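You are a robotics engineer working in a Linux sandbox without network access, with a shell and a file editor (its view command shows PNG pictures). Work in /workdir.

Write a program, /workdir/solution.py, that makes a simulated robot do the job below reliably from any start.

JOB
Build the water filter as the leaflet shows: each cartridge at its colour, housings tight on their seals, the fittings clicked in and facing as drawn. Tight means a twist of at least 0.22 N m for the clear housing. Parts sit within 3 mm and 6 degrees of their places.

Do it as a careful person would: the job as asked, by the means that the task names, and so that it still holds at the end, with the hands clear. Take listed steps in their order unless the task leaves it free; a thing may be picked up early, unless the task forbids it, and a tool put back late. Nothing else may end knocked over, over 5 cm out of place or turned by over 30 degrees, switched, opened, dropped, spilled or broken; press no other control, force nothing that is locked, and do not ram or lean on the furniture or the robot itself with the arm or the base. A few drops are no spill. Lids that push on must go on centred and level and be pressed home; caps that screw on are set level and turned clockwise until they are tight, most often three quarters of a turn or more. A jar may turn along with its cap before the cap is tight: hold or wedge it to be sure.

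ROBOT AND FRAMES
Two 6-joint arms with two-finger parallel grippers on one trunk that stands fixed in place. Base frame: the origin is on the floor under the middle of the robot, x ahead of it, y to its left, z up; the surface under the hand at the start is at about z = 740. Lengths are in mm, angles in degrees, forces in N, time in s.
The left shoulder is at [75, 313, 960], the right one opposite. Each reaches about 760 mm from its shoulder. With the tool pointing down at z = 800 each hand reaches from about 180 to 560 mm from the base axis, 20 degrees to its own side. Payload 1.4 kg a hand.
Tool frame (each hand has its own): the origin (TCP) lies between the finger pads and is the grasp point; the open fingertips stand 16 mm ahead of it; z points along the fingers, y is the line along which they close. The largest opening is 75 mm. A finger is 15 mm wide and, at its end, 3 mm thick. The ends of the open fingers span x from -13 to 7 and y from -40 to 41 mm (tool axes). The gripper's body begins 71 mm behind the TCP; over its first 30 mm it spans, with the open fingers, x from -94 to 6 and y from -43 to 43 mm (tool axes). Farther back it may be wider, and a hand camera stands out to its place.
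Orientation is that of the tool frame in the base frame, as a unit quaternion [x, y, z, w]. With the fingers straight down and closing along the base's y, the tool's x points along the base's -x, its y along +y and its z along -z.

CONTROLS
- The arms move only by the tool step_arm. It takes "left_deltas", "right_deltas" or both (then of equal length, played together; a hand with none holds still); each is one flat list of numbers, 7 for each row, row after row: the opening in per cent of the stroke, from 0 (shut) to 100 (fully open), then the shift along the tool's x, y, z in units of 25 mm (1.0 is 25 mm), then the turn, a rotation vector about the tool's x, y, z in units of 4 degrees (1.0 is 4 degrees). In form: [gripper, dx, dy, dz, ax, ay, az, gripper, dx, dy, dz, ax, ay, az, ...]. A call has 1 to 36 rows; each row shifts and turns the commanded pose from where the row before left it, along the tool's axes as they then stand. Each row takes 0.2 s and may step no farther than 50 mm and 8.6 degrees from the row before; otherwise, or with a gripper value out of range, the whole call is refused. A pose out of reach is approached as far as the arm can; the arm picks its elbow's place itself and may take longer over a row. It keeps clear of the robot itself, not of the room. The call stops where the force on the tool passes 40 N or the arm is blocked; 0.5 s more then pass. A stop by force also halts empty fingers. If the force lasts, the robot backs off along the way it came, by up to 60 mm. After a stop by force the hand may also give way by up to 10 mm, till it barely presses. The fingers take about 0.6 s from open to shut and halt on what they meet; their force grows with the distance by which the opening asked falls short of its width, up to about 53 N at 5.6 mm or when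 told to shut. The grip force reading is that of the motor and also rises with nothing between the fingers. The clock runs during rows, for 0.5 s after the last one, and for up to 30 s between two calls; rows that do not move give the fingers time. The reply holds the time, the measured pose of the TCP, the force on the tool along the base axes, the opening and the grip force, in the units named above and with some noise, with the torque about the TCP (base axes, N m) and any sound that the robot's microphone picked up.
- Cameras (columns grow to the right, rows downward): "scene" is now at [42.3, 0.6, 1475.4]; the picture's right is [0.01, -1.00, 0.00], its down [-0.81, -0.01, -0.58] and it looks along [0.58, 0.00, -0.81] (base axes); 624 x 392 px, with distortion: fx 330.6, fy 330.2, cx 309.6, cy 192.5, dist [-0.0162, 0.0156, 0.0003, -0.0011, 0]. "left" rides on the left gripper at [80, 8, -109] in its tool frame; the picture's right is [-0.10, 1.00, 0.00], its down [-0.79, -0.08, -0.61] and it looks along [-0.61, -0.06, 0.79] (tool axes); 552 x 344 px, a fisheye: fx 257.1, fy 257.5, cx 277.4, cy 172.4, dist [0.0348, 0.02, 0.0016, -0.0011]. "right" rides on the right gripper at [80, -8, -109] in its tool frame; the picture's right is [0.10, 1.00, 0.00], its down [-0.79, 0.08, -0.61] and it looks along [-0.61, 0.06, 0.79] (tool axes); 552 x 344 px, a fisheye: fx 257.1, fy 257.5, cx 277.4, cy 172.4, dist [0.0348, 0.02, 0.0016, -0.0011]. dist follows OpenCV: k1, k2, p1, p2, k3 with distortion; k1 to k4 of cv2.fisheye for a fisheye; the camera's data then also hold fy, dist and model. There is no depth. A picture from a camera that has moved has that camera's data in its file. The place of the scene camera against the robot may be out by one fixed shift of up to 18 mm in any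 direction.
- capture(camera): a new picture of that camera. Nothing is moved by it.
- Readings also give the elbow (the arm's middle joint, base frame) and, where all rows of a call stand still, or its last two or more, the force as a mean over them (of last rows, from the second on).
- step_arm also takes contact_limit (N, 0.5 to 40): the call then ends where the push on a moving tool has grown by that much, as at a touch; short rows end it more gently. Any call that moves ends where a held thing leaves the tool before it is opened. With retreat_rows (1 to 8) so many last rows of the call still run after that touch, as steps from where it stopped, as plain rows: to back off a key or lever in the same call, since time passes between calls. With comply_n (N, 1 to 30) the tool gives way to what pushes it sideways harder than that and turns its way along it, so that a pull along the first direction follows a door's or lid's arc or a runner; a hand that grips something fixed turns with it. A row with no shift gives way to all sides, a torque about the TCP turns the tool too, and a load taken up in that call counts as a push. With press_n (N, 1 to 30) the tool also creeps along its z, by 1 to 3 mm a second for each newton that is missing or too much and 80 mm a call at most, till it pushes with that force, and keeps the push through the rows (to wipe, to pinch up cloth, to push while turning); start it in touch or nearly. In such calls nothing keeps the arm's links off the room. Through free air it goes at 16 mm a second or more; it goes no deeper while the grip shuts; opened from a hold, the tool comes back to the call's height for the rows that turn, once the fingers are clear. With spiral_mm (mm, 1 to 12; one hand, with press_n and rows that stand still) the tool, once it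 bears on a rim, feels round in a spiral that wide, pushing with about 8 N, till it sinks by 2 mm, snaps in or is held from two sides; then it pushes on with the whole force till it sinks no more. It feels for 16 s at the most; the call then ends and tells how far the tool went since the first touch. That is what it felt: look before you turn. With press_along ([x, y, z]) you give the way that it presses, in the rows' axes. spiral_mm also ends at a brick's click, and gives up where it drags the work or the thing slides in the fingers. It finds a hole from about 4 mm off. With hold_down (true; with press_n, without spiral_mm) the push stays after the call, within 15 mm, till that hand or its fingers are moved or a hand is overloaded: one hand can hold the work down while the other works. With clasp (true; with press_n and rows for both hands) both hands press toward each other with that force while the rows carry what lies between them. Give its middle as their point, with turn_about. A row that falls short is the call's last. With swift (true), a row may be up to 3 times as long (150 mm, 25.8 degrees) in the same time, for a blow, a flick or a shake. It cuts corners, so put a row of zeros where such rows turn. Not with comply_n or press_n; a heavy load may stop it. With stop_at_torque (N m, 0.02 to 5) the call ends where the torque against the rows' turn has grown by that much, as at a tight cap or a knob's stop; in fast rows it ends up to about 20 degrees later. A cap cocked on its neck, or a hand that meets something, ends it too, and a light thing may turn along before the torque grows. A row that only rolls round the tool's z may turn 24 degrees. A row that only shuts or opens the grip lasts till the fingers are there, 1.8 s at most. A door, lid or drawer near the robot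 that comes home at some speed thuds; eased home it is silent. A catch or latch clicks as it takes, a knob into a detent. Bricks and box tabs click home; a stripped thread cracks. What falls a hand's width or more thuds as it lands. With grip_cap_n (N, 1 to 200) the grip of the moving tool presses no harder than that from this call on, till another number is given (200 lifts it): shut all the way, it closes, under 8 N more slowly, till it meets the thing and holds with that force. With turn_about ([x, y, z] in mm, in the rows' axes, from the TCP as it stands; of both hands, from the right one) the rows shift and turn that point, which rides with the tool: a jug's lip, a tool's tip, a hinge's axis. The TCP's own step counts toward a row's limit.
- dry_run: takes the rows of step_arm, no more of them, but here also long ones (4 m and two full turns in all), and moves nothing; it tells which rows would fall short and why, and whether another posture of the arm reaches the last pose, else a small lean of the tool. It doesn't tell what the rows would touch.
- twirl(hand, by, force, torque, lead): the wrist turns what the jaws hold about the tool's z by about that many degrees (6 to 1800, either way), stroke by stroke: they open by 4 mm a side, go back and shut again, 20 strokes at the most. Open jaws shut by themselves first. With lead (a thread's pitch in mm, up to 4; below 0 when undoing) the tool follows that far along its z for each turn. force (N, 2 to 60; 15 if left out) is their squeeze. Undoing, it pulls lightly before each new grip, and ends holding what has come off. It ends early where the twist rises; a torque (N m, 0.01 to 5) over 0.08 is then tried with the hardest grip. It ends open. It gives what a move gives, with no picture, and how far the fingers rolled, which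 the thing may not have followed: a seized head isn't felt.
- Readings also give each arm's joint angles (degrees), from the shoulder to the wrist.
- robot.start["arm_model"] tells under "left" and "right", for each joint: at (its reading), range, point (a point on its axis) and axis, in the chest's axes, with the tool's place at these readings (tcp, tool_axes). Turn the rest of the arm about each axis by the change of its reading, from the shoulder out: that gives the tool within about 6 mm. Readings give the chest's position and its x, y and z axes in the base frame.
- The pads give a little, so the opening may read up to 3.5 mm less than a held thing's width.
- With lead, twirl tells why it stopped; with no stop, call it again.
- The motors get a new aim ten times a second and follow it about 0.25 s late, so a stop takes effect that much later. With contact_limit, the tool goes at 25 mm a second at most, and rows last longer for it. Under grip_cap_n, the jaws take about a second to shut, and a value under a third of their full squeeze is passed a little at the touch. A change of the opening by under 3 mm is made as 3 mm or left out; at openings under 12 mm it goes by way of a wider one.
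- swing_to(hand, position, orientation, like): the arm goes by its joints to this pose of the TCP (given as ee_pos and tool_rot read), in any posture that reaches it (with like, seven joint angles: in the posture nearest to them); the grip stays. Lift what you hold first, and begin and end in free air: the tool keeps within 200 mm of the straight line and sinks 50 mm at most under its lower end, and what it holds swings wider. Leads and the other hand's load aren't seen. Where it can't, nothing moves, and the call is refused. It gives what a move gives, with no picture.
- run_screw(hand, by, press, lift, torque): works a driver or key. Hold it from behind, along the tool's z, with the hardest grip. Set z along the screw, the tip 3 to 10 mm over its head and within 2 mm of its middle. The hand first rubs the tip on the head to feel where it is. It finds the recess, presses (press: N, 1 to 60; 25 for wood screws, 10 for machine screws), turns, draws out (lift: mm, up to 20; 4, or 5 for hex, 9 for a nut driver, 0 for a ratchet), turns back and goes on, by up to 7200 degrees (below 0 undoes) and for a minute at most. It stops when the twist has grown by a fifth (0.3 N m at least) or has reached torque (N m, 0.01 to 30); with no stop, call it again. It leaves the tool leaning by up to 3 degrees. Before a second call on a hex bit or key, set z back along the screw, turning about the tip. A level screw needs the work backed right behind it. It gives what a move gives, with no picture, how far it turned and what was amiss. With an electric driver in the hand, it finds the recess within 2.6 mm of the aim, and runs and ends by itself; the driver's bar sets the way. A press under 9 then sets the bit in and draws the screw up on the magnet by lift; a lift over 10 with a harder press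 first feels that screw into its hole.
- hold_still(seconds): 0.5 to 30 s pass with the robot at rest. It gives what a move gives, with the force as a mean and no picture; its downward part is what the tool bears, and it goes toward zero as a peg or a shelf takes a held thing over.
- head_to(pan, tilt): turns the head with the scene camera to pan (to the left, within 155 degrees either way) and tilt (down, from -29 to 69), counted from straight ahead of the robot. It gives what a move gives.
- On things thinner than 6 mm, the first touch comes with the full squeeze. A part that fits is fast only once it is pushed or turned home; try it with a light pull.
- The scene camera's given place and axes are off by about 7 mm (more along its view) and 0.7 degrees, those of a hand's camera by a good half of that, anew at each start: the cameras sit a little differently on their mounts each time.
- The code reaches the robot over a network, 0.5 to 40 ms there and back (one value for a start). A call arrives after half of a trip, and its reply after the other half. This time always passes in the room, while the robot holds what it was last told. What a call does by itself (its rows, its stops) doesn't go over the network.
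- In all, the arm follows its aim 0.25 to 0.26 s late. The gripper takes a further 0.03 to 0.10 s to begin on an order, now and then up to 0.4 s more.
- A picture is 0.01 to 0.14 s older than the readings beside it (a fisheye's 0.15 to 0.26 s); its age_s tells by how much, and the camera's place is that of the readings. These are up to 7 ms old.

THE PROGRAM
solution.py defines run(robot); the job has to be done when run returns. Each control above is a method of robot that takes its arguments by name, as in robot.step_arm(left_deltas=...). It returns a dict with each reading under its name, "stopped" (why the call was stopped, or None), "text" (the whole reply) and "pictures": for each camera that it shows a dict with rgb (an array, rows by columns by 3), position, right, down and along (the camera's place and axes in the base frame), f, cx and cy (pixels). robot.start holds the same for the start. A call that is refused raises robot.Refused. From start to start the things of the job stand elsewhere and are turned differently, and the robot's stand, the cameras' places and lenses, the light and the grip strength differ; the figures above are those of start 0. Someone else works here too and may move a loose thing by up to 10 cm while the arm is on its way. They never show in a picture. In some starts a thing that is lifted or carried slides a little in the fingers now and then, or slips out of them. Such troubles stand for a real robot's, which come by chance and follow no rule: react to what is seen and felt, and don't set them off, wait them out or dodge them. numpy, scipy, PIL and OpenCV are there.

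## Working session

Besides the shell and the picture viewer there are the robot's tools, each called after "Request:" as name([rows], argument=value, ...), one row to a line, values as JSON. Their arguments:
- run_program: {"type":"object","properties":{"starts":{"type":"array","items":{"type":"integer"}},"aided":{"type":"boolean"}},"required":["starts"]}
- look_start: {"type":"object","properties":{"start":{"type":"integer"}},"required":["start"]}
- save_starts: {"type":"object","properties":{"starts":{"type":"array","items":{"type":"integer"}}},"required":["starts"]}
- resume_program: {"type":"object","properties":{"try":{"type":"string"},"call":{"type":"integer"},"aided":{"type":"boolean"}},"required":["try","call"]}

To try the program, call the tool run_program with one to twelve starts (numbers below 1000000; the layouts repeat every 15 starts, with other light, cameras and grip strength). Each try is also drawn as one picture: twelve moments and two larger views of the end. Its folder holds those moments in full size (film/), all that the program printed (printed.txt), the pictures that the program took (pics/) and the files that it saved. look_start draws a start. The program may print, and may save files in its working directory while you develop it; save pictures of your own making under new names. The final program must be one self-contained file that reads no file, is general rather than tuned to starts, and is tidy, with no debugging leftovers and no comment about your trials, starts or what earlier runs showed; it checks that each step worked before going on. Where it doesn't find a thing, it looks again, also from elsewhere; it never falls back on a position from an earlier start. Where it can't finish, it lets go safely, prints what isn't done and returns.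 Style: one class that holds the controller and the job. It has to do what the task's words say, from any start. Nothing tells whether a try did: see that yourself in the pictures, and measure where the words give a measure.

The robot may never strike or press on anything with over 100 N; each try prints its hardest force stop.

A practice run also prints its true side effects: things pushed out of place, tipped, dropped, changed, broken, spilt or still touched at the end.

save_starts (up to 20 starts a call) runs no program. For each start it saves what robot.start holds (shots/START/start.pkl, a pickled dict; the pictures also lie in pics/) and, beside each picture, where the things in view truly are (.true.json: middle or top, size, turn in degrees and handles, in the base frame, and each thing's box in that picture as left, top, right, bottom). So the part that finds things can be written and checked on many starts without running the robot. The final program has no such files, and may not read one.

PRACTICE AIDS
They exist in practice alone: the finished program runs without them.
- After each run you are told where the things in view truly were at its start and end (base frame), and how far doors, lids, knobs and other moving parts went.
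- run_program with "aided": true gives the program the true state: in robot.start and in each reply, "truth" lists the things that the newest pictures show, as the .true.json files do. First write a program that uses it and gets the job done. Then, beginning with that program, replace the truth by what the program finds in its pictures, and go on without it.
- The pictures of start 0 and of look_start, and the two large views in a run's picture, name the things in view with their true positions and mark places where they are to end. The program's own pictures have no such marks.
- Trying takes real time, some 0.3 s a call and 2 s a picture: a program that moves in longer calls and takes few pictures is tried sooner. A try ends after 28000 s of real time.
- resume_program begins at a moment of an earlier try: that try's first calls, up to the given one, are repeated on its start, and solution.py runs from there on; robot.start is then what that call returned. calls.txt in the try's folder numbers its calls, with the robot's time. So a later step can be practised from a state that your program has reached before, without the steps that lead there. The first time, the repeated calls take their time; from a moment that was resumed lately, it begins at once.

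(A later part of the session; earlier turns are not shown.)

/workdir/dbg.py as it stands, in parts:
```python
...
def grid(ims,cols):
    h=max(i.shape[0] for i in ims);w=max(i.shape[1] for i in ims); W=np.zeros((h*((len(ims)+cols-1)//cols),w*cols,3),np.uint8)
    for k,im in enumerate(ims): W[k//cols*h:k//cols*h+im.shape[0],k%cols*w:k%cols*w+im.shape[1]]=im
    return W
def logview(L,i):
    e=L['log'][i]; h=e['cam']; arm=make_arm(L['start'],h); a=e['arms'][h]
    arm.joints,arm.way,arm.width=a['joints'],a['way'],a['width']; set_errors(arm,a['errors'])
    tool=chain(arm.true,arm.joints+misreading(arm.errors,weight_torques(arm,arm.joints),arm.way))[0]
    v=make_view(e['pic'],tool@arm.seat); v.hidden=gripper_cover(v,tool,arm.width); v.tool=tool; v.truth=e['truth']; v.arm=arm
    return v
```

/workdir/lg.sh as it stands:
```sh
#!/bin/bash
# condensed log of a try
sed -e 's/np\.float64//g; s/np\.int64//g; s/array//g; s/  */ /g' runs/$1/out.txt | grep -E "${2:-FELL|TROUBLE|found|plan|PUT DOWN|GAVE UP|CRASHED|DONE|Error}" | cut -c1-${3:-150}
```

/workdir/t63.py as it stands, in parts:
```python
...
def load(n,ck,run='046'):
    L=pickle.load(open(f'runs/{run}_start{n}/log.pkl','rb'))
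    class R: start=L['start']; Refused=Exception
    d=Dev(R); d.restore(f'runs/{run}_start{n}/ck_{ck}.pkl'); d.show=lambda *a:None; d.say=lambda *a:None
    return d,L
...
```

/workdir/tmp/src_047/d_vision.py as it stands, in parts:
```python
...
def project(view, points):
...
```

Request:
run_program(starts=[42,43,44,45,46,47,48,49,50], aided=true)

```text
start 42: the program ran to its end; ended at 769 s after 591 calls; force stops 0; side effects: none; picture: runs/047_start42/film.png
truly, at the start (base frame, mm): filter base middle [502.0, 4.0, 770.0], turned -87.0 degrees; red seal middle [368.0, 432.0, 762.0], turned -89.0 degrees; sediment cartridge middle [554.0, 351.0, 802.0], turned -89.0 degrees; red seal middle [370.0, 348.0, 762.0], turned -89.0 degrees; carbon cartridge middle [555.0, 267.0, 802.0], turned -89.0 degrees; red seal middle [371.0, 264.0, 762.0], turned -89.0 degrees; mineral cartridge middle [552.0, 435.0, 802.0], turned -89.0 degrees; clear housing middle [515.0, -263.0, 819.0], turned -91.0 degrees; clear housing middle [514.0, -347.0, 819.0], turned -91.0 degrees; clear housing middle [513.0, -431.0, 819.0], turned -91.0 degrees; inlet elbow middle [461.0, 408.0, 776.0], turned -89.0 degrees; pressure gauge middle [462.0, 300.0, 787.0], turned -89.0 degrees; swan-neck spout middle [394.0, -314.0, 827.0], turned -91.0 degrees; tap wheel middle [393.0, -415.0, 764.0], turned -91.0 degrees; cartridge board middle [462.0, 350.0, 754.0], turned -89.0 degrees; housing board middle [454.0, -346.0, 754.0], turned -91.0 degrees
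truly, at the end (base frame, mm): filter base middle [502.0, 4.0, 770.0], turned -87.0 degrees; red seal middle [368.0, 432.0, 762.0], turned -89.0 degrees; sediment cartridge middle [498.0, 89.0, 836.0], turned -121.0 degrees; red seal middle [369.0, 349.0, 762.0], turned -90.0 degrees; carbon cartridge middle [502.0, 5.0, 836.0], turned -120.0 degrees; red seal middle [345.0, 289.0, 759.0], turned -32.0 degrees; mineral cartridge middle [507.0, -81.0, 836.0], turned -146.0 degrees; clear housing middle [515.0, -263.0, 819.0], turned -91.0 degrees; clear housing middle [514.0, -347.0, 819.0], turned -91.0 degrees; clear housing middle [513.0, -431.0, 819.0], turned -91.0 degrees; inlet elbow middle [522.0, 174.0, 796.0], turned -87.0 degrees; pressure gauge middle [465.0, 163.0, 807.0], turned 93.0 degrees; swan-neck spout middle [394.0, -314.0, 827.0], turned -91.0 degrees; tap wheel middle [393.0, -415.0, 764.0], turned -91.0 degrees; cartridge board middle [461.0, 350.0, 754.0], turned -89.0 degrees; housing board middle [454.0, -346.0, 754.0], turned -91.0 degrees

start 43: the program ran to its end; ended at 899 s after 596 calls; force stops 0; side effects: none; picture: runs/047_start43/film.png
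truly, at the start (base frame, mm): filter base middle [492.0, 52.0, 770.0], turned -86.0 degrees; red seal middle [345.0, 480.0, 762.0], turned -84.0 degrees; sediment cartridge middle [537.0, 414.0, 802.0], turned -84.0 degrees; red seal middle [354.0, 396.0, 762.0], turned -84.0 degrees; carbon cartridge middle [545.0, 331.0, 802.0], turned -84.0 degrees; red seal middle [362.0, 313.0, 762.0], turned -84.0 degrees; mineral cartridge middle [528.0, 498.0, 802.0], turned -84.0 degrees; clear housing middle [532.0, -215.0, 819.0], turned -89.0 degrees; clear housing middle [532.0, -299.0, 819.0], turned -89.0 degrees; clear housing middle [533.0, -383.0, 819.0], turned -89.0 degrees; inlet elbow middle [439.0, 464.0, 776.0], turned -84.0 degrees; pressure gauge middle [450.0, 356.0, 787.0], turned -84.0 degrees; swan-neck spout middle [412.0, -269.0, 827.0], turned -90.0 degrees; tap wheel middle [413.0, -370.0, 764.0], turned -89.0 degrees; housing board middle [472.0, -299.0, 754.0], turned -89.0 degrees; cartridge board middle [445.0, 405.0, 754.0], turned -84.0 degrees
truly, at the end (base frame, mm): filter base middle [492.0, 52.0, 770.0], turned -86.0 degrees; red seal middle [384.0, 452.0, 762.0], turned -78.0 degrees; sediment cartridge middle [581.0, 411.0, 802.0], turned -78.0 degrees; red seal middle [602.0, 330.0, 790.0], turned -72.0 degrees; carbon cartridge middle [600.0, 328.0, 770.0], turned -88.0 degrees; red seal middle [300.0, 101.0, 742.0], turned -91.0 degrees; mineral cartridge middle [528.0, 599.0, 758.0], turned -4.0 degrees; clear housing middle [532.0, -215.0, 819.0], turned -89.0 degrees; clear housing middle [532.0, -299.0, 819.0], turned -89.0 degrees; clear housing middle [533.0, -383.0, 819.0], turned -89.0 degrees; inlet elbow middle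 [479.0, 448.0, 776.0], turned -77.0 degrees; pressure gauge middle [503.0, 342.0, 787.0], turned -77.0 degrees; swan-neck spout middle [412.0, -269.0, 827.0], turned -90.0 degrees; tap wheel middle [413.0, -370.0, 764.0], turned -89.0 degrees; cartridge board middle [492.0, 391.0, 754.0], turned -77.0 degrees; housing board middle [472.0, -299.0, 754.0], turned -89.0 degrees

start 44: the program ran to its end; ended at 647 s after 523 calls; force stops 0; side effects: none; picture: runs/047_start44/film.png
truly, at the start (base frame, mm): filter base middle [519.0, 27.0, 770.0], turned -91.0 degrees; red seal middle [373.0, 439.0, 762.0], turned -90.0 degrees; sediment cartridge middle [557.0, 355.0, 802.0], turned -90.0 degrees; red seal middle [373.0, 355.0, 762.0], turned -90.0 degrees; carbon cartridge middle [557.0, 271.0, 802.0], turned -90.0 degrees; red seal middle [373.0, 271.0, 762.0], turned -90.0 degrees; mineral cartridge middle [557.0, 439.0, 802.0], turned -90.0 degrees; clear housing middle [520.0, -266.0, 819.0], turned -91.0 degrees; clear housing middle [519.0, -350.0, 819.0], turned -91.0 degrees; clear housing middle [518.0, -434.0, 819.0], turned -91.0 degrees; inlet elbow middle [465.0, 413.0, 776.0], turned -90.0 degrees; pressure gauge middle [465.0, 305.0, 787.0], turned -90.0 degrees; swan-neck spout middle [399.0, -318.0, 827.0], turned -91.0 degrees; tap wheel middle [398.0, -419.0, 764.0], turned -91.0 degrees; housing board middle [459.0, -349.0, 754.0], turned -91.0 degrees; cartridge board middle [465.0, 355.0, 754.0], turned -90.0 degrees
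truly, at the end (base frame, mm): filter base middle [519.0, 26.0, 770.0], turned -91.0 degrees; red seal middle [373.0, 439.0, 762.0], turned -90.0 degrees; sediment cartridge middle [521.0, 111.0, 836.0], turned -120.0 degrees; red seal middle [373.0, 355.0, 762.0], turned -90.0 degrees; carbon cartridge middle [519.0, 26.0, 836.0], turned -116.0 degrees; red seal middle [373.0, 271.0, 762.0], turned -90.0 degrees; mineral cartridge middle [517.0, -58.0, 836.0], turned -146.0 degrees; clear housing middle [520.0, 111.0, 849.0], turned 0.0 degrees; clear housing middle [519.0, 26.0, 849.0], turned -34.0 degrees; clear housing middle [517.0, -59.0, 849.0], turned -49.0 degrees; inlet elbow middle [465.0, 413.0, 776.0], turned -90.0 degrees; pressure gauge middle [465.0, 305.0, 787.0], turned -90.0 degrees; swan-neck spout middle [546.0, -160.0, 848.0], turned -90.0 degrees; tap wheel middle [391.0, -422.0, 765.0], turned -88.0 degrees; cartridge board middle [465.0, 355.0, 754.0], turned -90.0 degrees; housing board middle [459.0, -349.0, 754.0], turned -90.0 degrees

start 45: the program ran to its end; ended at 690 s after 557 calls; force stops 0; side effects: none; picture: runs/047_start45/film.png
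truly, at the start (base frame, mm): filter base middle [506.0, 53.0, 770.0], turned -78.0 degrees; red seal middle [373.0, 484.0, 762.0], turned -91.0 degrees; sediment cartridge middle [555.0, 396.0, 802.0], turned -91.0 degrees; red seal middle [371.0, 400.0, 762.0], turned -91.0 degrees; carbon cartridge middle [553.0, 312.0, 802.0], turned -91.0 degrees; red seal middle [369.0, 316.0, 762.0], turned -91.0 degrees; mineral cartridge middle [557.0, 480.0, 802.0], turned -91.0 degrees; clear housing middle [531.0, -213.0, 819.0], turned -94.0 degrees; clear housing middle [526.0, -296.0, 819.0], turned -94.0 degrees; clear housing middle [521.0, -380.0, 819.0], turned -94.0 degrees; inlet elbow middle [464.0, 457.0, 776.0], turned -91.0 degrees; pressure gauge middle [462.0, 348.0, 787.0], turned -91.0 degrees; swan-neck spout middle [408.0, -258.0, 827.0], turned -94.0 degrees; tap wheel middle [402.0, -359.0, 764.0], turned -94.0 degrees; cartridge board middle [463.0, 398.0, 754.0], turned -91.0 degrees; housing board middle [466.0, -293.0, 754.0], turned -94.0 degrees
truly, at the end (base frame, mm): filter base middle [505.0, 53.0, 770.0], turned -78.0 degrees; red seal middle [373.0, 484.0, 762.0], turned -91.0 degrees; sediment cartridge middle [486.0, 136.0, 836.0], turned -124.0 degrees; red seal middle [371.0, 400.0, 762.0], turned -91.0 degrees; carbon cartridge middle [505.0, 53.0, 836.0], turned -121.0 degrees; red seal middle [369.0, 316.0, 762.0], turned -91.0 degrees; mineral cartridge middle [523.0, -30.0, 836.0], turned -139.0 degrees; clear housing middle [487.0, 136.0, 849.0], turned -34.0 degrees; clear housing middle [505.0, 53.0, 849.0], turned -16.0 degrees; clear housing middle [523.0, -30.0, 849.0], turned -54.0 degrees; inlet elbow middle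 [464.0, 457.0, 776.0], turned -91.0 degrees; pressure gauge middle [462.0, 348.0, 787.0], turned -91.0 degrees; swan-neck spout middle [574.0, -122.0, 848.0], turned -77.0 degrees; tap wheel middle [426.0, -377.0, 765.0], turned -71.0 degrees; cartridge board middle [463.0, 398.0, 754.0], turned -91.0 degrees; housing board middle [470.0, -294.0, 754.0], turned -93.0 degrees

start 46: the program ran to its end; ended at 815 s after 534 calls; force stops 0; side effects: none; picture: runs/047_start46/film.png
truly, at the start (base frame, mm): filter base middle [501.0, 21.0, 770.0], turned -88.0 degrees; red seal middle [378.0, 435.0, 762.0], turned -89.0 degrees; sediment cartridge middle [564.0, 355.0, 802.0], turned -89.0 degrees; red seal middle [380.0, 351.0, 762.0], turned -89.0 degrees; carbon cartridge middle [566.0, 271.0, 802.0], turned -89.0 degrees; red seal middle [382.0, 267.0, 762.0], turned -89.0 degrees; mineral cartridge middle [562.0, 439.0, 802.0], turned -89.0 degrees; clear housing middle [516.0, -258.0, 819.0], turned -83.0 degrees; clear housing middle [526.0, -341.0, 819.0], turned -83.0 degrees; clear housing middle [536.0, -425.0, 819.0], turned -83.0 degrees; inlet elbow middle [471.0, 411.0, 776.0], turned -89.0 degrees; pressure gauge middle [473.0, 303.0, 787.0], turned -89.0 degrees; swan-neck spout middle [403.0, -325.0, 827.0], turned -83.0 degrees; tap wheel middle [416.0, -426.0, 764.0], turned -83.0 degrees; cartridge board middle [472.0, 353.0, 754.0], turned -89.0 degrees; housing board middle [466.0, -349.0, 754.0], turned -83.0 degrees
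truly, at the end (base frame, mm): filter base middle [501.0, 21.0, 770.0], turned -88.0 degrees; red seal middle [439.0, 528.0, 742.0], turned 50.0 degrees; sediment cartridge middle [644.0, 357.0, 758.0], turned -88.0 degrees; red seal middle [253.0, 423.0, 754.0], turned -87.0 degrees; carbon cartridge middle [644.0, 275.0, 758.0], turned -89.0 degrees; red seal middle [339.0, 128.0, 742.0], turned -88.0 degrees; mineral cartridge middle [517.0, 621.0, 758.0], turned -101.0 degrees; clear housing middle [516.0, -258.0, 819.0], turned -83.0 degrees; clear housing middle [526.0, -341.0, 819.0], turned -83.0 degrees; clear housing middle [536.0, -425.0, 819.0], turned -83.0 degrees; inlet elbow middle [267.0, 529.0, 776.0], turned -57.0 degrees; pressure gauge middle [294.0, 424.0, 787.0], turned -78.0 degrees; swan-neck spout middle [403.0, -325.0, 827.0], turned -83.0 degrees; tap wheel middle [416.0, -426.0, 764.0], turned -83.0 degrees; cartridge board middle [283.0, 473.0, 754.0], turned -77.0 degrees; housing board middle [466.0, -349.0, 754.0], turned -83.0 degrees

start 47: the program ran to its end; ended at 901 s after 619 calls; force stops 0; side effects: none; picture: runs/047_start47/film.png
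truly, at the start (base frame, mm): filter base middle [511.0, 18.0, 770.0], turned -106.0 degrees; red seal middle [373.0, 439.0, 762.0], turned -90.0 degrees; sediment cartridge middle [557.0, 355.0, 802.0], turned -90.0 degrees; red seal middle [373.0, 355.0, 762.0], turned -90.0 degrees; carbon cartridge middle [557.0, 271.0, 802.0], turned -90.0 degrees; red seal middle [373.0, 271.0, 762.0], turned -90.0 degrees; mineral cartridge middle [557.0, 439.0, 802.0], turned -90.0 degrees; clear housing middle [510.0, -244.0, 819.0], turned -90.0 degrees; clear housing middle [510.0, -328.0, 819.0], turned -90.0 degrees; clear housing middle [511.0, -412.0, 819.0], turned -90.0 degrees; inlet elbow middle [465.0, 413.0, 776.0], turned -90.0 degrees; pressure gauge middle [465.0, 305.0, 787.0], turned -90.0 degrees; swan-neck spout middle [390.0, -298.0, 827.0], turned -90.0 degrees; tap wheel middle [391.0, -399.0, 764.0], turned -90.0 degrees; cartridge board middle [465.0, 355.0, 754.0], turned -90.0 degrees; housing board middle [450.0, -329.0, 754.0], turned -90.0 degrees
truly, at the end (base frame, mm): filter base middle [511.0, 18.0, 770.0], turned -106.0 degrees; red seal middle [420.0, 434.0, 762.0], turned -88.0 degrees; sediment cartridge middle [616.0, 361.0, 802.0], turned -95.0 degrees; red seal middle [402.0, 316.0, 754.0], turned -100.0 degrees; carbon cartridge middle [570.0, 370.0, 770.0], turned 24.0 degrees; red seal middle [487.0, -64.0, 774.0], turned -74.0 degrees; mineral cartridge middle [488.0, -64.0, 836.0], turned 79.0 degrees; clear housing middle [510.0, -244.0, 819.0], turned -90.0 degrees; clear housing middle [510.0, -328.0, 819.0], turned -90.0 degrees; clear housing middle [511.0, -412.0, 819.0], turned -90.0 degrees; inlet elbow middle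 [511.0, 413.0, 776.0], turned -82.0 degrees; pressure gauge middle [516.0, 304.0, 787.0], turned -88.0 degrees; swan-neck spout middle [390.0, -298.0, 827.0], turned -90.0 degrees; tap wheel middle [391.0, -399.0, 764.0], turned -90.0 degrees; housing board middle [450.0, -329.0, 754.0], turned -90.0 degrees; cartridge board middle [514.0, 354.0, 754.0], turned -88.0 degrees

start 48: the program ran to its end; ended at 696 s after 543 calls; force stops 0; side effects: none; picture: runs/047_start48/film.png
truly, at the start (base frame, mm): filter base middle [476.0, 0.0, 770.0], turned -95.0 degrees; red seal middle [352.0, 439.0, 762.0], turned -93.0 degrees; sediment cartridge middle [532.0, 346.0, 802.0], turned -93.0 degrees; red seal middle [348.0, 355.0, 762.0], turned -93.0 degrees; carbon cartridge middle [528.0, 262.0, 802.0], turned -93.0 degrees; red seal middle [344.0, 271.0, 762.0], turned -93.0 degrees; mineral cartridge middle [536.0, 430.0, 802.0], turned -93.0 degrees; clear housing middle [514.0, -261.0, 819.0], turned -94.0 degrees; clear housing middle [509.0, -344.0, 819.0], turned -94.0 degrees; clear housing middle [504.0, -428.0, 819.0], turned -94.0 degrees; inlet elbow middle [443.0, 409.0, 776.0], turned -93.0 degrees; pressure gauge middle [438.0, 300.0, 787.0], turned -93.0 degrees; swan-neck spout middle [391.0, -306.0, 827.0], turned -94.0 degrees; tap wheel middle [385.0, -407.0, 764.0], turned -94.0 degrees; housing board middle [449.0, -341.0, 754.0], turned -94.0 degrees; cartridge board middle [440.0, 350.0, 754.0], turned -93.0 degrees
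truly, at the end (base frame, mm): filter base middle [476.0, 0.0, 770.0], turned -95.0 degrees; red seal middle [352.0, 439.0, 762.0], turned -92.0 degrees; sediment cartridge middle [484.0, 85.0, 836.0], turned -125.0 degrees; red seal middle [349.0, 355.0, 762.0], turned -92.0 degrees; carbon cartridge middle [475.0, 0.0, 836.0], turned -124.0 degrees; red seal middle [345.0, 272.0, 762.0], turned -92.0 degrees; mineral cartridge middle [468.0, -85.0, 836.0], turned -151.0 degrees; clear housing middle [514.0, -261.0, 819.0], turned -94.0 degrees; clear housing middle [509.0, -344.0, 819.0], turned -94.0 degrees; clear housing middle [504.0, -428.0, 819.0], turned -94.0 degrees; inlet elbow middle [520.0, 165.0, 796.0], turned -95.0 degrees; pressure gauge middle [462.0, 162.0, 807.0], turned -95.0 degrees; swan-neck spout middle [391.0, -306.0, 827.0], turned -94.0 degrees; tap wheel middle [385.0, -407.0, 764.0], turned -94.0 degrees; cartridge board middle [441.0, 351.0, 754.0], turned -92.0 degrees; housing board middle [449.0, -341.0, 754.0], turned -94.0 degrees

start 49: the program ran to its end; ended at 396 s after 315 calls; force stops 0; side effects: none; picture: runs/047_start49/film.png
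truly, at the start (base frame, mm): filter base middle [534.0, 9.0, 770.0], turned -96.0 degrees; red seal middle [377.0, 437.0, 762.0], turned -94.0 degrees; sediment cartridge middle [555.0, 342.0, 802.0], turned -94.0 degrees; red seal middle [371.0, 354.0, 762.0], turned -94.0 degrees; carbon cartridge middle [549.0, 258.0, 802.0], turned -94.0 degrees; red seal middle [366.0, 270.0, 762.0], turned -94.0 degrees; mineral cartridge middle [560.0, 425.0, 802.0], turned -94.0 degrees; clear housing middle [529.0, -271.0, 819.0], turned -88.0 degrees; clear housing middle [532.0, -355.0, 819.0], turned -88.0 degrees; clear housing middle [535.0, -439.0, 819.0], turned -88.0 degrees; inlet elbow middle [467.0, 406.0, 776.0], turned -94.0 degrees; pressure gauge middle [460.0, 298.0, 787.0], turned -94.0 degrees; swan-neck spout middle [411.0, -328.0, 827.0], turned -88.0 degrees; tap wheel middle [415.0, -429.0, 764.0], turned -88.0 degrees; cartridge board middle [463.0, 348.0, 754.0], turned -94.0 degrees; housing board middle [472.0, -357.0, 754.0], turned -88.0 degrees
truly, at the end (base frame, mm): filter base middle [534.0, 9.0, 770.0], turned -96.0 degrees; red seal middle [377.0, 437.0, 762.0], turned -94.0 degrees; sediment cartridge middle [542.0, 93.0, 836.0], turned -123.0 degrees; red seal middle [371.0, 354.0, 762.0], turned -94.0 degrees; carbon cartridge middle [534.0, 9.0, 836.0], turned -121.0 degrees; red seal middle [366.0, 270.0, 762.0], turned -94.0 degrees; mineral cartridge middle [525.0, -75.0, 836.0], turned -148.0 degrees; clear housing middle [257.0, -184.0, 807.0], turned -70.0 degrees; clear housing middle [532.0, -355.0, 819.0], turned -88.0 degrees; clear housing middle [535.0, -439.0, 819.0], turned -88.0 degrees; inlet elbow middle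 [467.0, 406.0, 776.0], turned -94.0 degrees; pressure gauge middle [460.0, 298.0, 787.0], turned -94.0 degrees; swan-neck spout middle [411.0, -328.0, 827.0], turned -88.0 degrees; tap wheel middle [415.0, -429.0, 764.0], turned -88.0 degrees; housing board middle [472.0, -357.0, 754.0], turned -88.0 degrees; cartridge board middle [463.0, 348.0, 754.0], turned -94.0 degrees

start 50: the program ran to its end; ended at 767 s after 600 calls; force stops 0; side effects: none; picture: runs/047_start50/film.png
truly, at the start (base frame, mm): filter base middle [526.0, 1.0, 770.0], turned -88.0 degrees; red seal middle [365.0, 425.0, 762.0], turned -93.0 degrees; sediment cartridge middle [544.0, 332.0, 802.0], turned -93.0 degrees; red seal middle [361.0, 341.0, 762.0], turned -93.0 degrees; carbon cartridge middle [541.0, 248.0, 802.0], turned -93.0 degrees; red seal middle [357.0, 257.0, 762.0], turned -93.0 degrees; mineral cartridge middle [548.0, 416.0, 802.0], turned -93.0 degrees; clear housing middle [530.0, -250.0, 819.0], turned -92.0 degrees; clear housing middle [527.0, -334.0, 819.0], turned -92.0 degrees; clear housing middle [524.0, -418.0, 819.0], turned -92.0 degrees; inlet elbow middle [455.0, 395.0, 776.0], turned -93.0 degrees; pressure gauge middle [450.0, 287.0, 787.0], turned -93.0 degrees; swan-neck spout middle [408.0, -298.0, 827.0], turned -92.0 degrees; tap wheel middle [405.0, -399.0, 764.0], turned -92.0 degrees; cartridge board middle [453.0, 337.0, 754.0], turned -93.0 degrees; housing board middle [467.0, -332.0, 754.0], turned -92.0 degrees
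truly, at the end (base frame, mm): filter base middle [526.0, 1.0, 770.0], turned -88.0 degrees; red seal middle [365.0, 425.0, 762.0], turned -93.0 degrees; sediment cartridge middle [524.0, 86.0, 836.0], turned -122.0 degrees; red seal middle [361.0, 341.0, 762.0], turned -93.0 degrees; carbon cartridge middle [527.0, 0.0, 836.0], turned -120.0 degrees; red seal middle [357.0, 257.0, 762.0], turned -93.0 degrees; mineral cartridge middle [530.0, -85.0, 836.0], turned -146.0 degrees; clear housing middle [530.0, -250.0, 819.0], turned -92.0 degrees; clear housing middle [527.0, -334.0, 819.0], turned -92.0 degrees; clear housing middle [524.0, -418.0, 819.0], turned -92.0 degrees; inlet elbow middle [551.0, 170.0, 796.0], turned -88.0 degrees; pressure gauge middle [493.0, 160.0, 807.0], turned -88.0 degrees; swan-neck spout middle [408.0, -298.0, 827.0], turned -92.0 degrees; tap wheel middle [405.0, -399.0, 764.0], turned -92.0 degrees; cartridge board middle [453.0, 337.0, 754.0], turned -93.0 degrees; housing board middle [467.0, -332.0, 754.0], turned -92.0 degrees
```

```bash
cd /workdir; for n in 43 46 47; do echo == $n; ./lg.sh 047_start$n "FELL|TROUBLE|found|plan|PUT DOWN|GAVE UP|CRASHED|DONE|Error|MOVED.*board" | awk 'NR>13' | grep -v "DONE housing" | sed 's/cartridge/c/g; s/TROUBLE/T/' | cut -c1-118 | uniq -f1 -c | cut -c6- | head -34; done
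```

```text
== 43
 1 [106] plan seal lean 29.79 -38.12 False
 1 [147] FELL seal [([345, 480, 762], 0, -84.0), ([354, 396, 762], 0, -84.0), ([300, 103, 742], 0, -84.0)]
 1 [162] found seal 0.89 228 [289.03 103.14 741.91] 1.49
 1 [187] plan seal lean 28.78 -38.12 False
 1 [213] T the seal is not in the hand
 1 [247] found seal 0.91 233 [289.21 99.78 741.04] 0.63
 1 [273] plan seal lean 30.45 -38.12 False
 1 [297] T the seal is not in the hand
 1 [331] found seal 0.9 235 [287.53 99.48 741.59] 1.41
 1 [356] plan seal lean 28.75 -38.12 False
 1 [380] T the seal is not in the hand
 1 [380] GAVE UP 0 the seal is not in the hand
 1 [402] plan orange c lean 40.32 -38.12 False
 1 [441] FELL orange c [([528, 599, 758], 90, -4.0)]
 1 [454] found orange c 0.93 210 [525.55 597.78 757.93] 89.74
 3 [488] T the orange c cannot be reached
 1 [526] GAVE UP 3 the orange c cannot be reached
 1 [543] plan seal lean 30.01 -38.12 False
 1 [584] FELL seal [([345, 480, 762], 0, -84.0), ([343, 361, 754], 0, -84.0), ([300, 101, 742], 0, -91.0)]
 1 [598] found seal 0.82 179 [336.34 360.6 754.94] 3.76
 1 [624] plan seal lean 29.07 -30.71 False
 1 [644] MOVED? c board [445. 405. 754.] [457. 410. 754.] 0 -85.0
 1 [650] MOVED? c board [457. 410. 754.] [472. 403. 754.] 0 -82.0
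 1 [650] T the hand has missed the seal
 1 [654] MOVED? c board [472. 403. 754.] [481. 398. 754.] 0 -81.0
 1 [680] found seal 0.75 233 [385.66 331.62 753.52] 1.8
 1 [709] plan seal lean 29.61 -30.71 False
 1 [730] MOVED? c board [481. 398. 754.] [490. 399. 754.] 0 -79.0
 1 [737] T the hand has missed the seal
 1 [744] MOVED? c board [490. 399. 754.] [492. 391. 754.] 0 -77.0
 1 [772] found seal 0.78 80 [258.46 128.7 752.96] 4.58
 1 [798] T the seal is not where it was
 1 [798] GAVE UP 1 the seal is not where it was
 1 [816] plan black c lean 40.88 -30.71 False
== 46
 1 [104] plan seal lean 29.71 -39.74 False
 1 [142] FELL seal [([378, 435, 762], 0, -89.0), ([380, 351, 762], 0, -89.0), ([339, 128, 742], 0, -88.0)]
 1 [156] found seal 0.78 209 [336.59 124.88 738.87] 2.31
 1 [181] plan seal lean 32.03 -39.74 False
 1 [188] T the seal is not where it was
 2 [287] T the seal is not to be found
 1 [403] GAVE UP 0 the seal is not to be found
 1 [440] plan orange c lean 40.14 -39.74 False
 1 [474] FELL orange c [([517, 621, 758], 90, -101.0)]
 1 [488] found orange c 0.44 156 [482.56 626.62 760.32] 88.57
 3 [522] T the orange c cannot be reached
 1 [564] GAVE UP 3 the orange c cannot be reached
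 1 [583] plan seal lean 29.79 -39.74 False
 1 [618] FELL seal [([378, 435, 762], 0, -89.0), ([368, 308, 754], 0, -89.0), ([339, 128, 742], 0, -88.0)]
 1 [631] found seal 0.85 197 [367.42 307.21 755.66] 1.95
 1 [660] plan seal lean 28.06 -32.71 False
 1 [669] MOVED? c board [472. 353. 754.] [478. 353. 754.] 0 -89.0
 1 [685] MOVED? c board [478. 353. 754.] [485. 354. 754.] 0 -88.0
 1 [687] T stopped in row 1 (left hand): the held thing left the tool; the commanded pose is now the measured one
 1 [698] MOVED? c board [472. 353. 754.] [448. 352. 808.] 24 -89.0
 1 [701] MOVED? c board [448. 352. 808.] [387. 350. 865.] 61 -89.0
 1 [702] MOVED? c board [387. 350. 865.] [346. 477. 867.] 62 -71.0
 1 [718] MOVED? c board [346. 477. 867.] [283. 473. 754.] 0 -77.0
 1 [719] T the left board is not where it was
 1 [745] T the left arm does not follow
 1 [745] GAVE UP 1 the left arm does not follow
 3 [761] T the black c is not where it was
 1 [795] GAVE UP 4 the black c is not where it was
== 47
 1 [103] plan seal lean 29.48 -39.54 False
 1 [142] FELL seal [([373, 439, 762], 0, -90.0), ([373, 355, 762], 0, -90.0), ([308, 71, 742], 0, -90.0)]
 1 [157] found seal 0.87 240 [303.54 77.96 741.72] 0.99
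 1 [180] plan seal lean 29.06 -39.54 False
 1 [203] T the seal is not in the hand
 1 [235] found seal 0.89 240 [305.25 74.7 741.33] 1.71
 1 [258] plan seal lean 29.06 -39.54 False
 1 [301] DONE seal [([85.4, -0.5, 34.0], 0, 32)] 
 1 [309] plan orange c lean 40.1 -39.54 False
 1 [341] FELL orange c [([512, 546, 758], 90, 178.0)]
 1 [355] found orange c 0.95 191 [499.75 559.46 758.96] 90.72
 1 [388] plan orange c lean 44.52 None (([258., 195., 759.]), 90, (-154.0))
 1 [424] PUT DOWN orange c [280. 150. 759.] 90 [([287, 144, 758], 90, 25.0)]
 1 [430] plan orange c lean 32.11 None (([255., 185., 740.]), 0, (-166.0))
 1 [460] PUT DOWN orange c [255. 185. 790.] 0 [([259, 175, 790], 0, 48.0)]
 1 [466] plan orange c lean 39.95 -39.54 False
 1 [514] DONE orange c [([85.2, 0.5, 96.0], 0, -175)] 
 1 [520] plan seal lean 0.12 None (([280., 150., 740.]), 0, (-124.0))
 1 [554] FELL seal [([373, 439, 762], 0, -90.0), ([355, 305, 754], 0, -92.0), ([487, -64, 774], 0, -74.0)]
 1 [566] found seal 0.8 188 [348.33 313.8 753.7 ] 1.81
 1 [592] plan seal lean 28.88 -87.09 False
 1 [601] MOVED? c board [465. 355. 754.] [471. 356. 754.] 0 -89.0
 1 [612] MOVED? c board [471. 356. 754.] [479. 356. 754.] 0 -88.0
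 1 [619] T the hand has missed the seal
 1 [622] MOVED? c board [479. 356. 754.] [482. 347. 754.] 0 -86.0
 1 [650] found seal 0.79 170 [342.86 327.24 753.7 ] 3.77
 1 [677] plan seal lean 27.53 -87.09 False
 1 [687] MOVED? c board [482. 347. 754.] [491. 349. 754.] 0 -86.0
 1 [695] T stopped in row 1 (left hand): the held thing left the tool; the commanded pose is now the measured one
 1 [717] plan seal lean 36.96 -63.09 False
 1 [726] MOVED? c board [491. 349. 754.] [501. 350. 754.] 0 -86.0
 1 [729] MOVED? c board [501. 350. 754.] [512. 351. 754.] 0 -87.0
 1 [735] T the hand has missed the seal
 1 [735] GAVE UP 1 the hand has missed the seal
```

```bash
cd /workdir; python - <<'EOF'
import glob,cv2,numpy as np,pickle
from dbg import *
ims=[]
for n,tag,k in ((46,'step1',4),(47,'step1',4),(43,'step0',4),(43,'step0',5)):
    L=pickle.load(open(f'runs/047_start{n}/log.pkl','rb')); idx=[i for i,e in enumerate(L['log']) if e['tag']==tag]
    im=L['log'][idx[k]]['pic']['rgb'][::-1,::-1,::-1]; ims.append(cv2.resize(im,None,fx=1.3,fy=1.3,interpolation=cv2.INTER_CUBIC))
cv2.imwrite('tmp/w.png',grid(ims,2))
EOF
./lg.sh 047_start43 "gripped|in hand" | head -9;./lg.sh 047_start47 "gripped|in hand" | head -6; ./lg.sh 047_start46 "locate|TROUB|landmark" | sed -n 8,16p
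```

```text
[122] gripped 0.45 [-0.28 -0.27 -1.1 -0.04 -0.34 -0.04] 27.3 7.2
[209] gripped 0.31 [-1.47 1.26 -6.39 0.32 0.23 0.02] 66.9 3.8
[293] gripped 0.31 [-1.15 1.07 -6.47 0.05 0.2 0.05] 66.9 5.3
[376] gripped 0.44 [-1.06 0.16 -6.49 -0.01 0.04 -0.09] 66.9 4.2
[418] gripped 0.68 [ 1.67 1.12 1.16 0.21 -0.68 -0.05] 35.7 24.7
[421] in hand 0.92 55 [ 0.41 0.17 -0.16 0.02 -0.09 0. ] 35.7
[562] gripped 0.54 [ 0.85 -0.77 -0.47 0.04 0.12 -0.33] 27.0 7.4
[650] gripped 0.61 [10.3 11.88 -1.57 3.34 -2.51 1.18] 0.0 13.1
[736] gripped 1.46 [ 9.44 -10.94 -5.26 -2.26 -2.29 -0.93] 0.0 14.1
[117] gripped 0.57 [ 2.79 0.15 0.09 -0.49 -0.6 -0.07] 28.7 4.4
[198] gripped 0.45 [-0.84 0.11 -6.55 0.05 0.19 -0.06] 63.1 3.0
[276] gripped 0.34 [ 1.02 -0.59 -6.29 -0.42 -0.26 0.15] 28.4 4.7
[288] in hand 0.6 71 [ 0.48 -0.2 -1.46 0.04 0.01 -0. ] 54.2
[319] gripped 0.33 [ 1.53 0.07 0.46 -0.03 -0.18 -0.02] 35.9 25.3
[322] in hand 0.89 54 [-0.04 -0.32 -0.1 -0.15 -0.16 0.01] 35.9
[181] landmark base 0.73 230 [-0.07 1.33 0.54 -0.11 -0.01 0.05]
[181] locate seal 0.94 [ 0.13 1.86 -0.05 0.02 0.05 0. ] 2.25
[188] landmark left 0.75 44 [-2.86 1.2 -0.12 0.1 -0.05 0.7 ]
[188] locate seal 0.0 [-0.02 0.03 0.04 0.02 0.06 -0. ] 2.22
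[188] TROUBLE the seal is not where it was
[209] landmark left 0.94 81 [-0.53 -0.48 -0.31 0.05 -0.07 0.09]
[213] landmark left 0.96 81 [-1.09 0.84 -1.02 0. 0.12 0.15]
[216] landmark left 0.94 75 [ 1.18 -1.31 -1.38 -0.11 0.24 0. ]
[244] landmark left 0.91 44 [-2.05 -0.05 -0.11 -0. 0.09 0.21]
```

View /workdir/tmp/w.png

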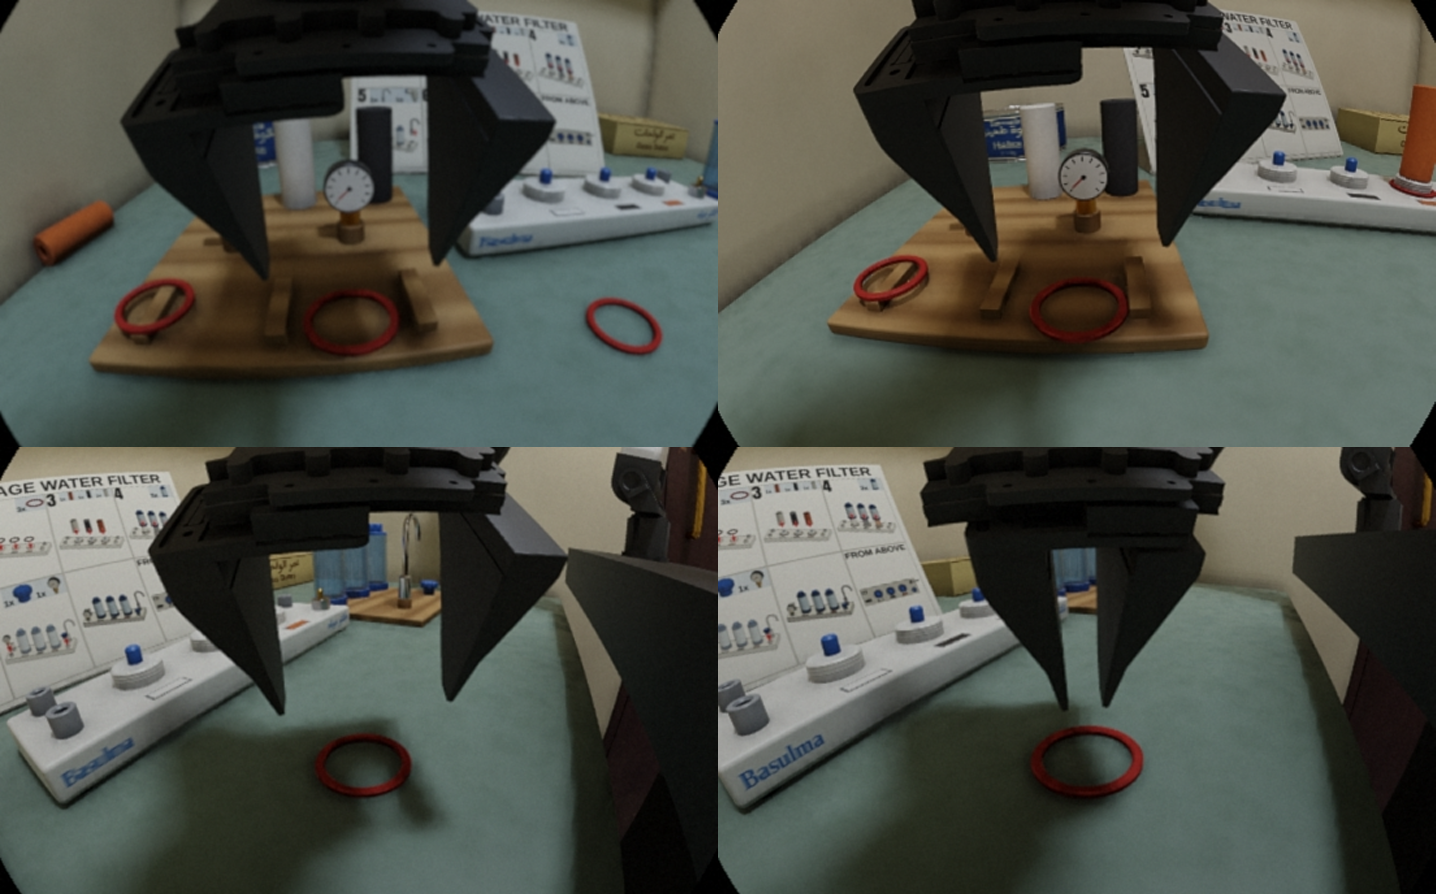

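```bash
cd /workdir; for n in 42 49; do echo == $n; ./lg.sh 047_start$n "FELL|TROUBLE|found|plan|PUT DOWN|GAVE UP|CRASHED|DONE|Error|MOVED.*board|stands" | awk '/DONE white/{f=1} f' | sed 's/cartridge/c/g; s/TROUBLE/T/' | cut -c1-128 | uniq -f1 -c | cut -c6- | head -34; done; tail -12 runs/047_start49/out.txt | cut -c1-160; for n in 44 45 48 50; do echo == $n; ./lg.sh 047_start$n "FELL|TROUBLE|PUT DOWN|GAVE UP|DONE [seg]|MOVED.*board|over \([^0]|over \(0, [^0]" | sed 's/cartridge/c/g; s/TROUBLE/T/' | cut -c1-108; done
```

```text
== 42
 1 [241] DONE white c [([-85.1, 0.5, 96.0], 0, -34)] 
 1 [246] plan gauge lean 29.68 -17.54 False
 1 [278] FELL gauge [([408, 298, 761], 90, -93.0)]
 1 [291] found gauge 0.45 135 [401.59 308.05 760.44] 86.13
 1 [325] plan gauge lean 6.79 None (([255., 222., 749.]), 90, (-1.0))
 1 [371] PUT DOWN gauge [255. 185. 750.] 90 [([254, 188, 749], 90, -1.0)]
 1 [379] plan gauge lean 30.0 None (([459., 310., 754.]), 0, (17.0))
 1 [428] PUT DOWN gauge [458. 311. 792.] 0 [([462, 299, 787], 0, 16.0)]
 1 [435] T the gauge is not where it was
 1 [462] found gauge 0.39 234 [460.61 307.88 790.09] 0.25
 1 [496] plan gauge lean 29.73 -17.54 False
 1 [543] stands 0.44 81 [ 0.33 0.21 0.27 -0.14 -0.33 0.08]
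 1 [543] DONE gauge [([-160.7, -28.6, 67.0], 0, -180)] snap
 1 [548] plan elbow lean 20.17 -14.92 False
 1 [580] FELL elbow [([489, 415, 761], 90, -40.0)]
 1 [592] found elbow 0.69 197 [492.23 433.84 758.78] 90.67
 1 [626] plan elbow lean 2.11 None (([249., 161., 749.]), 90, (-124.0))
 1 [661] PUT DOWN elbow [280. 150. 749.] 90 [([273, 149, 749], 90, -126.0)]
 1 [665] plan elbow lean 30.02 None (([455., 411., 755.]), 0, (-89.0))
 1 [706] PUT DOWN elbow [455. 419. 787.] 0 [([461, 408, 776], 0, -93.0)]
 1 [712] plan elbow lean 20.14 -14.92 False
 1 [754] stands 0.76 81 [-0.32 -0.22 -0.03 -0.25 -0.15 -0.95]
 1 [754] DONE elbow [([-168.7, 28.9, 56.0], 0, 0)] snap
== 49
 1 [244] DONE white c [([-84.4, -0.8, 96.0], 0, -27)] 
 1 [256] plan housing lean 55.19 56.34 False
 1 [278] T stopped in row 5 (right hand): the held thing left the tool; the commanded pose is now the measured one
 1 [310] found housing 0.65 215 [ 513.89 -157.68 803.3 ] 75.95
 1 [343] plan housing lean 6.31 None (([ 255., -185., 740.]), 0, (-14.0))
 1 [378] PUT DOWN housing [ 255. -185. 823.] 0 [([257, -184, 807], 0, -70.0), ([532, -355, 819], 0, -88.0), ([535, -439, 819], 0, -
 2 [378] T it found no way there; nothing moved
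 1 [382] GAVE UP 6 it found no way there; nothing moved
 3 [387] T it found no way there; nothing moved
 1 [396] CRASHED vb.py", line 155, in _trial
 1 fb.Trouble: it found no way there; nothing moved
 1  s.say('GAVE UP',k,why); s.persist(s.finish)
 1 fb.Trouble: it found no way there; nothing moved
                                 ~~~^^^
  File "solution.py", line 16, in job
    for k in (3,4,5,6,7,8): d.trial(k)
                            ~~~~~~~^^^
  File "/workdir/devb.py", line 157, in _trial
    s.say('GAVE UP',k,why); s.persist(s.finish)
                            ~~~~~~~~~^^^^^^^^^^
  File "/workdir/fb.py", line 1591, in persist
    raise trouble
fb.Trouble: it found no way there; nothing moved

[396] TIMES {'step_arm': [222.0, 402.0, 313.0], 'capture': [56.0, 86.0, 0.0], 'swing_to': [32.0, 72.0, 83.0]} wall 752.36 cpu 89.92
== 44
[445] FELL spout [([405, -381, 772], 94, -164.0)]
[530] PUT DOWN spout [ 280. -150. 750.] 90 [([281, -171, 748], 93, -55.0)]
[577] PUT DOWN spout [ 411. -293. 821.] 0 [([385, -313, 827], 2, -121.0)]
[634] DONE spout [([185.5, 30.2, 108.0], 0, 1)] snap
== 45
[452] FELL spout [([380, -334, 760], 93, -18.0)]
[538] PUT DOWN spout [ 255. -185. 750.] 90 [([248, -165, 748], 93, 120.0)]
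[584] PUT DOWN spout [ 408. -227. 821.] 0 [([386, -223, 827], 2, 164.0)]
[628] PUT DOWN spout [ 416. -239. 821.] 0 [([412, -259, 827], 2, -93.0)]
[676] DONE spout [([185.5, 31.1, 108.0], 0, 1)] snap
== 48
[273] FELL elbow [([466, 420, 761], 90, -37.0)]
[355] PUT DOWN elbow [255. 185. 749.] 90 [([244, 190, 749], 90, -121.0)]
[397] PUT DOWN elbow [444. 412. 786.] 0 [([443, 409, 776], 0, -92.0)]
[451] DONE elbow [([-168.2, 29.5, 56.0], 0, 0)] snap
[491] FELL gauge [([474, 303, 767], 102, -89.0)]
[568] PUT DOWN gauge [280. 150. 750.] 90 [([273, 148, 749], 90, -124.0)]
[635] PUT DOWN gauge [441. 303. 792.] 0 [([439, 302, 787], 0, -92.0)]
[680] DONE gauge [([-160.2, -28.1, 67.0], 0, 0)] snap
== 50
[125] T stopped in row 4 (left hand): the held thing left the tool; the commanded pose is now the measured o
[361] FELL gauge [([486, 298, 767], 102, -72.0)]
[443] PUT DOWN gauge [280. 150. 750.] 90 [([282, 153, 749], 90, -123.0)]
[490] PUT DOWN gauge [446. 289. 792.] 0 [([450, 286, 787], 0, -92.0)]
[544] DONE gauge [([-160.1, -27.4, 67.0], 0, 0)] snap
[579] FELL elbow [([479, 408, 761], 90, -47.0)]
[658] PUT DOWN elbow [280. 150. 749.] 90 [([277, 153, 749], 90, -126.0)]
[701] PUT DOWN elbow [449. 398. 787.] 0 [([456, 395, 776], 0, -92.0)]
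[753] DONE elbow [([-168.0, 30.9, 56.0], 0, 0)] snap
```

```bash
cd /workdir; ./lg.sh 047_start42 "locate gauge|in hand|found" | sed -n '4,20p' | cut -c1-100; python - <<'EOF'
import glob,cv2,numpy as np,pickle
from dbg import *
L=pickle.load(open(f'runs/047_start42/log.pkl','rb')); ims=[]
for i,e in enumerate(L['log']):
    if e['tag']!='step12' or e['cam']!='left': continue
    t=[t for t in e['truth'] if 'gauge' in t['name']]
    if not t: continue
    v=logview(L,i); q=project(v,np.array([t[0]['centre']])+(0,8,0))[0]
    im=cv2.getRectSubPix(cv2.resize(e['pic']['rgb'][...,::-1],None,fx=2,fy=2,interpolation=cv2.INTER_CUBIC),(220,220),(float(2*q[0]),float(2*q[1])))[::-1,::-1].copy()
    cv2.putText(im,f"{i} {t[0]['yaw']:.0f} {t[0]['tilt']}",(3,16),0,.55,(0,255,255),1); ims.append(im)
cv2.imwrite('tmp/w.png',grid(ims,6))
EOF
```

```text
[85] found orange cartridge 0.82 241 [547.23 448.17 802.55] 0.13
[85] found black cartridge 0.85 264 [553.71 279.18 802.15] 0.59
[85] found white cartridge 0.73 296 [550.11 363.81 803.35] 0.15
[85] found housing 0.69 610 [ 522.83 -334.9 837.07] 0.47
[85] found housing 0.71 435 [ 523.5 -419.08 837.5 ] 0.23
[85] found housing 0.7 425 [ 522.41 -250.51 836.61] 0.44
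[85] found spout 0.57 433 [ 402.22 -287.09 820.46] 2.07
[85] found elbow 0.59 325 [454.48 418.64 786.62] 0.21
[85] found wheel 0.6 340 [ 403.03 -405.91 769.17] 0.09
[85] found gauge 0.68 331 [460.28 309.92 791.65] 0.09
[121] in hand 0.86 55 [ 0.18 -0.01 -0.02 0.1 -0.18 -0. ] 36.0
[131] in hand 0.95 55 [ 0.18 -0.11 -0.09 -0.04 -0.18 -0. ] 36.0
[133] in hand 0.95 55 [ 0.02 0. -0.01 -0.02 -0.06 0. ] 36.0
[172] in hand 0.89 56 [-0.08 -0.25 0.56 -0.15 -0.2 0. ] 37.2
[177] in hand 0.86 56 [ 0.3 -0.16 0.01 -0.08 -0.18 -0. ] 37.2
[179] in hand 0.88 56 [-0.03 0.04 -0.1 -0. -0.06 -0. ] 37.2
[216] in hand 0.87 55 [-0.71 -0.17 -0.09 -0.01 0.24 -0. ] 37.0
```

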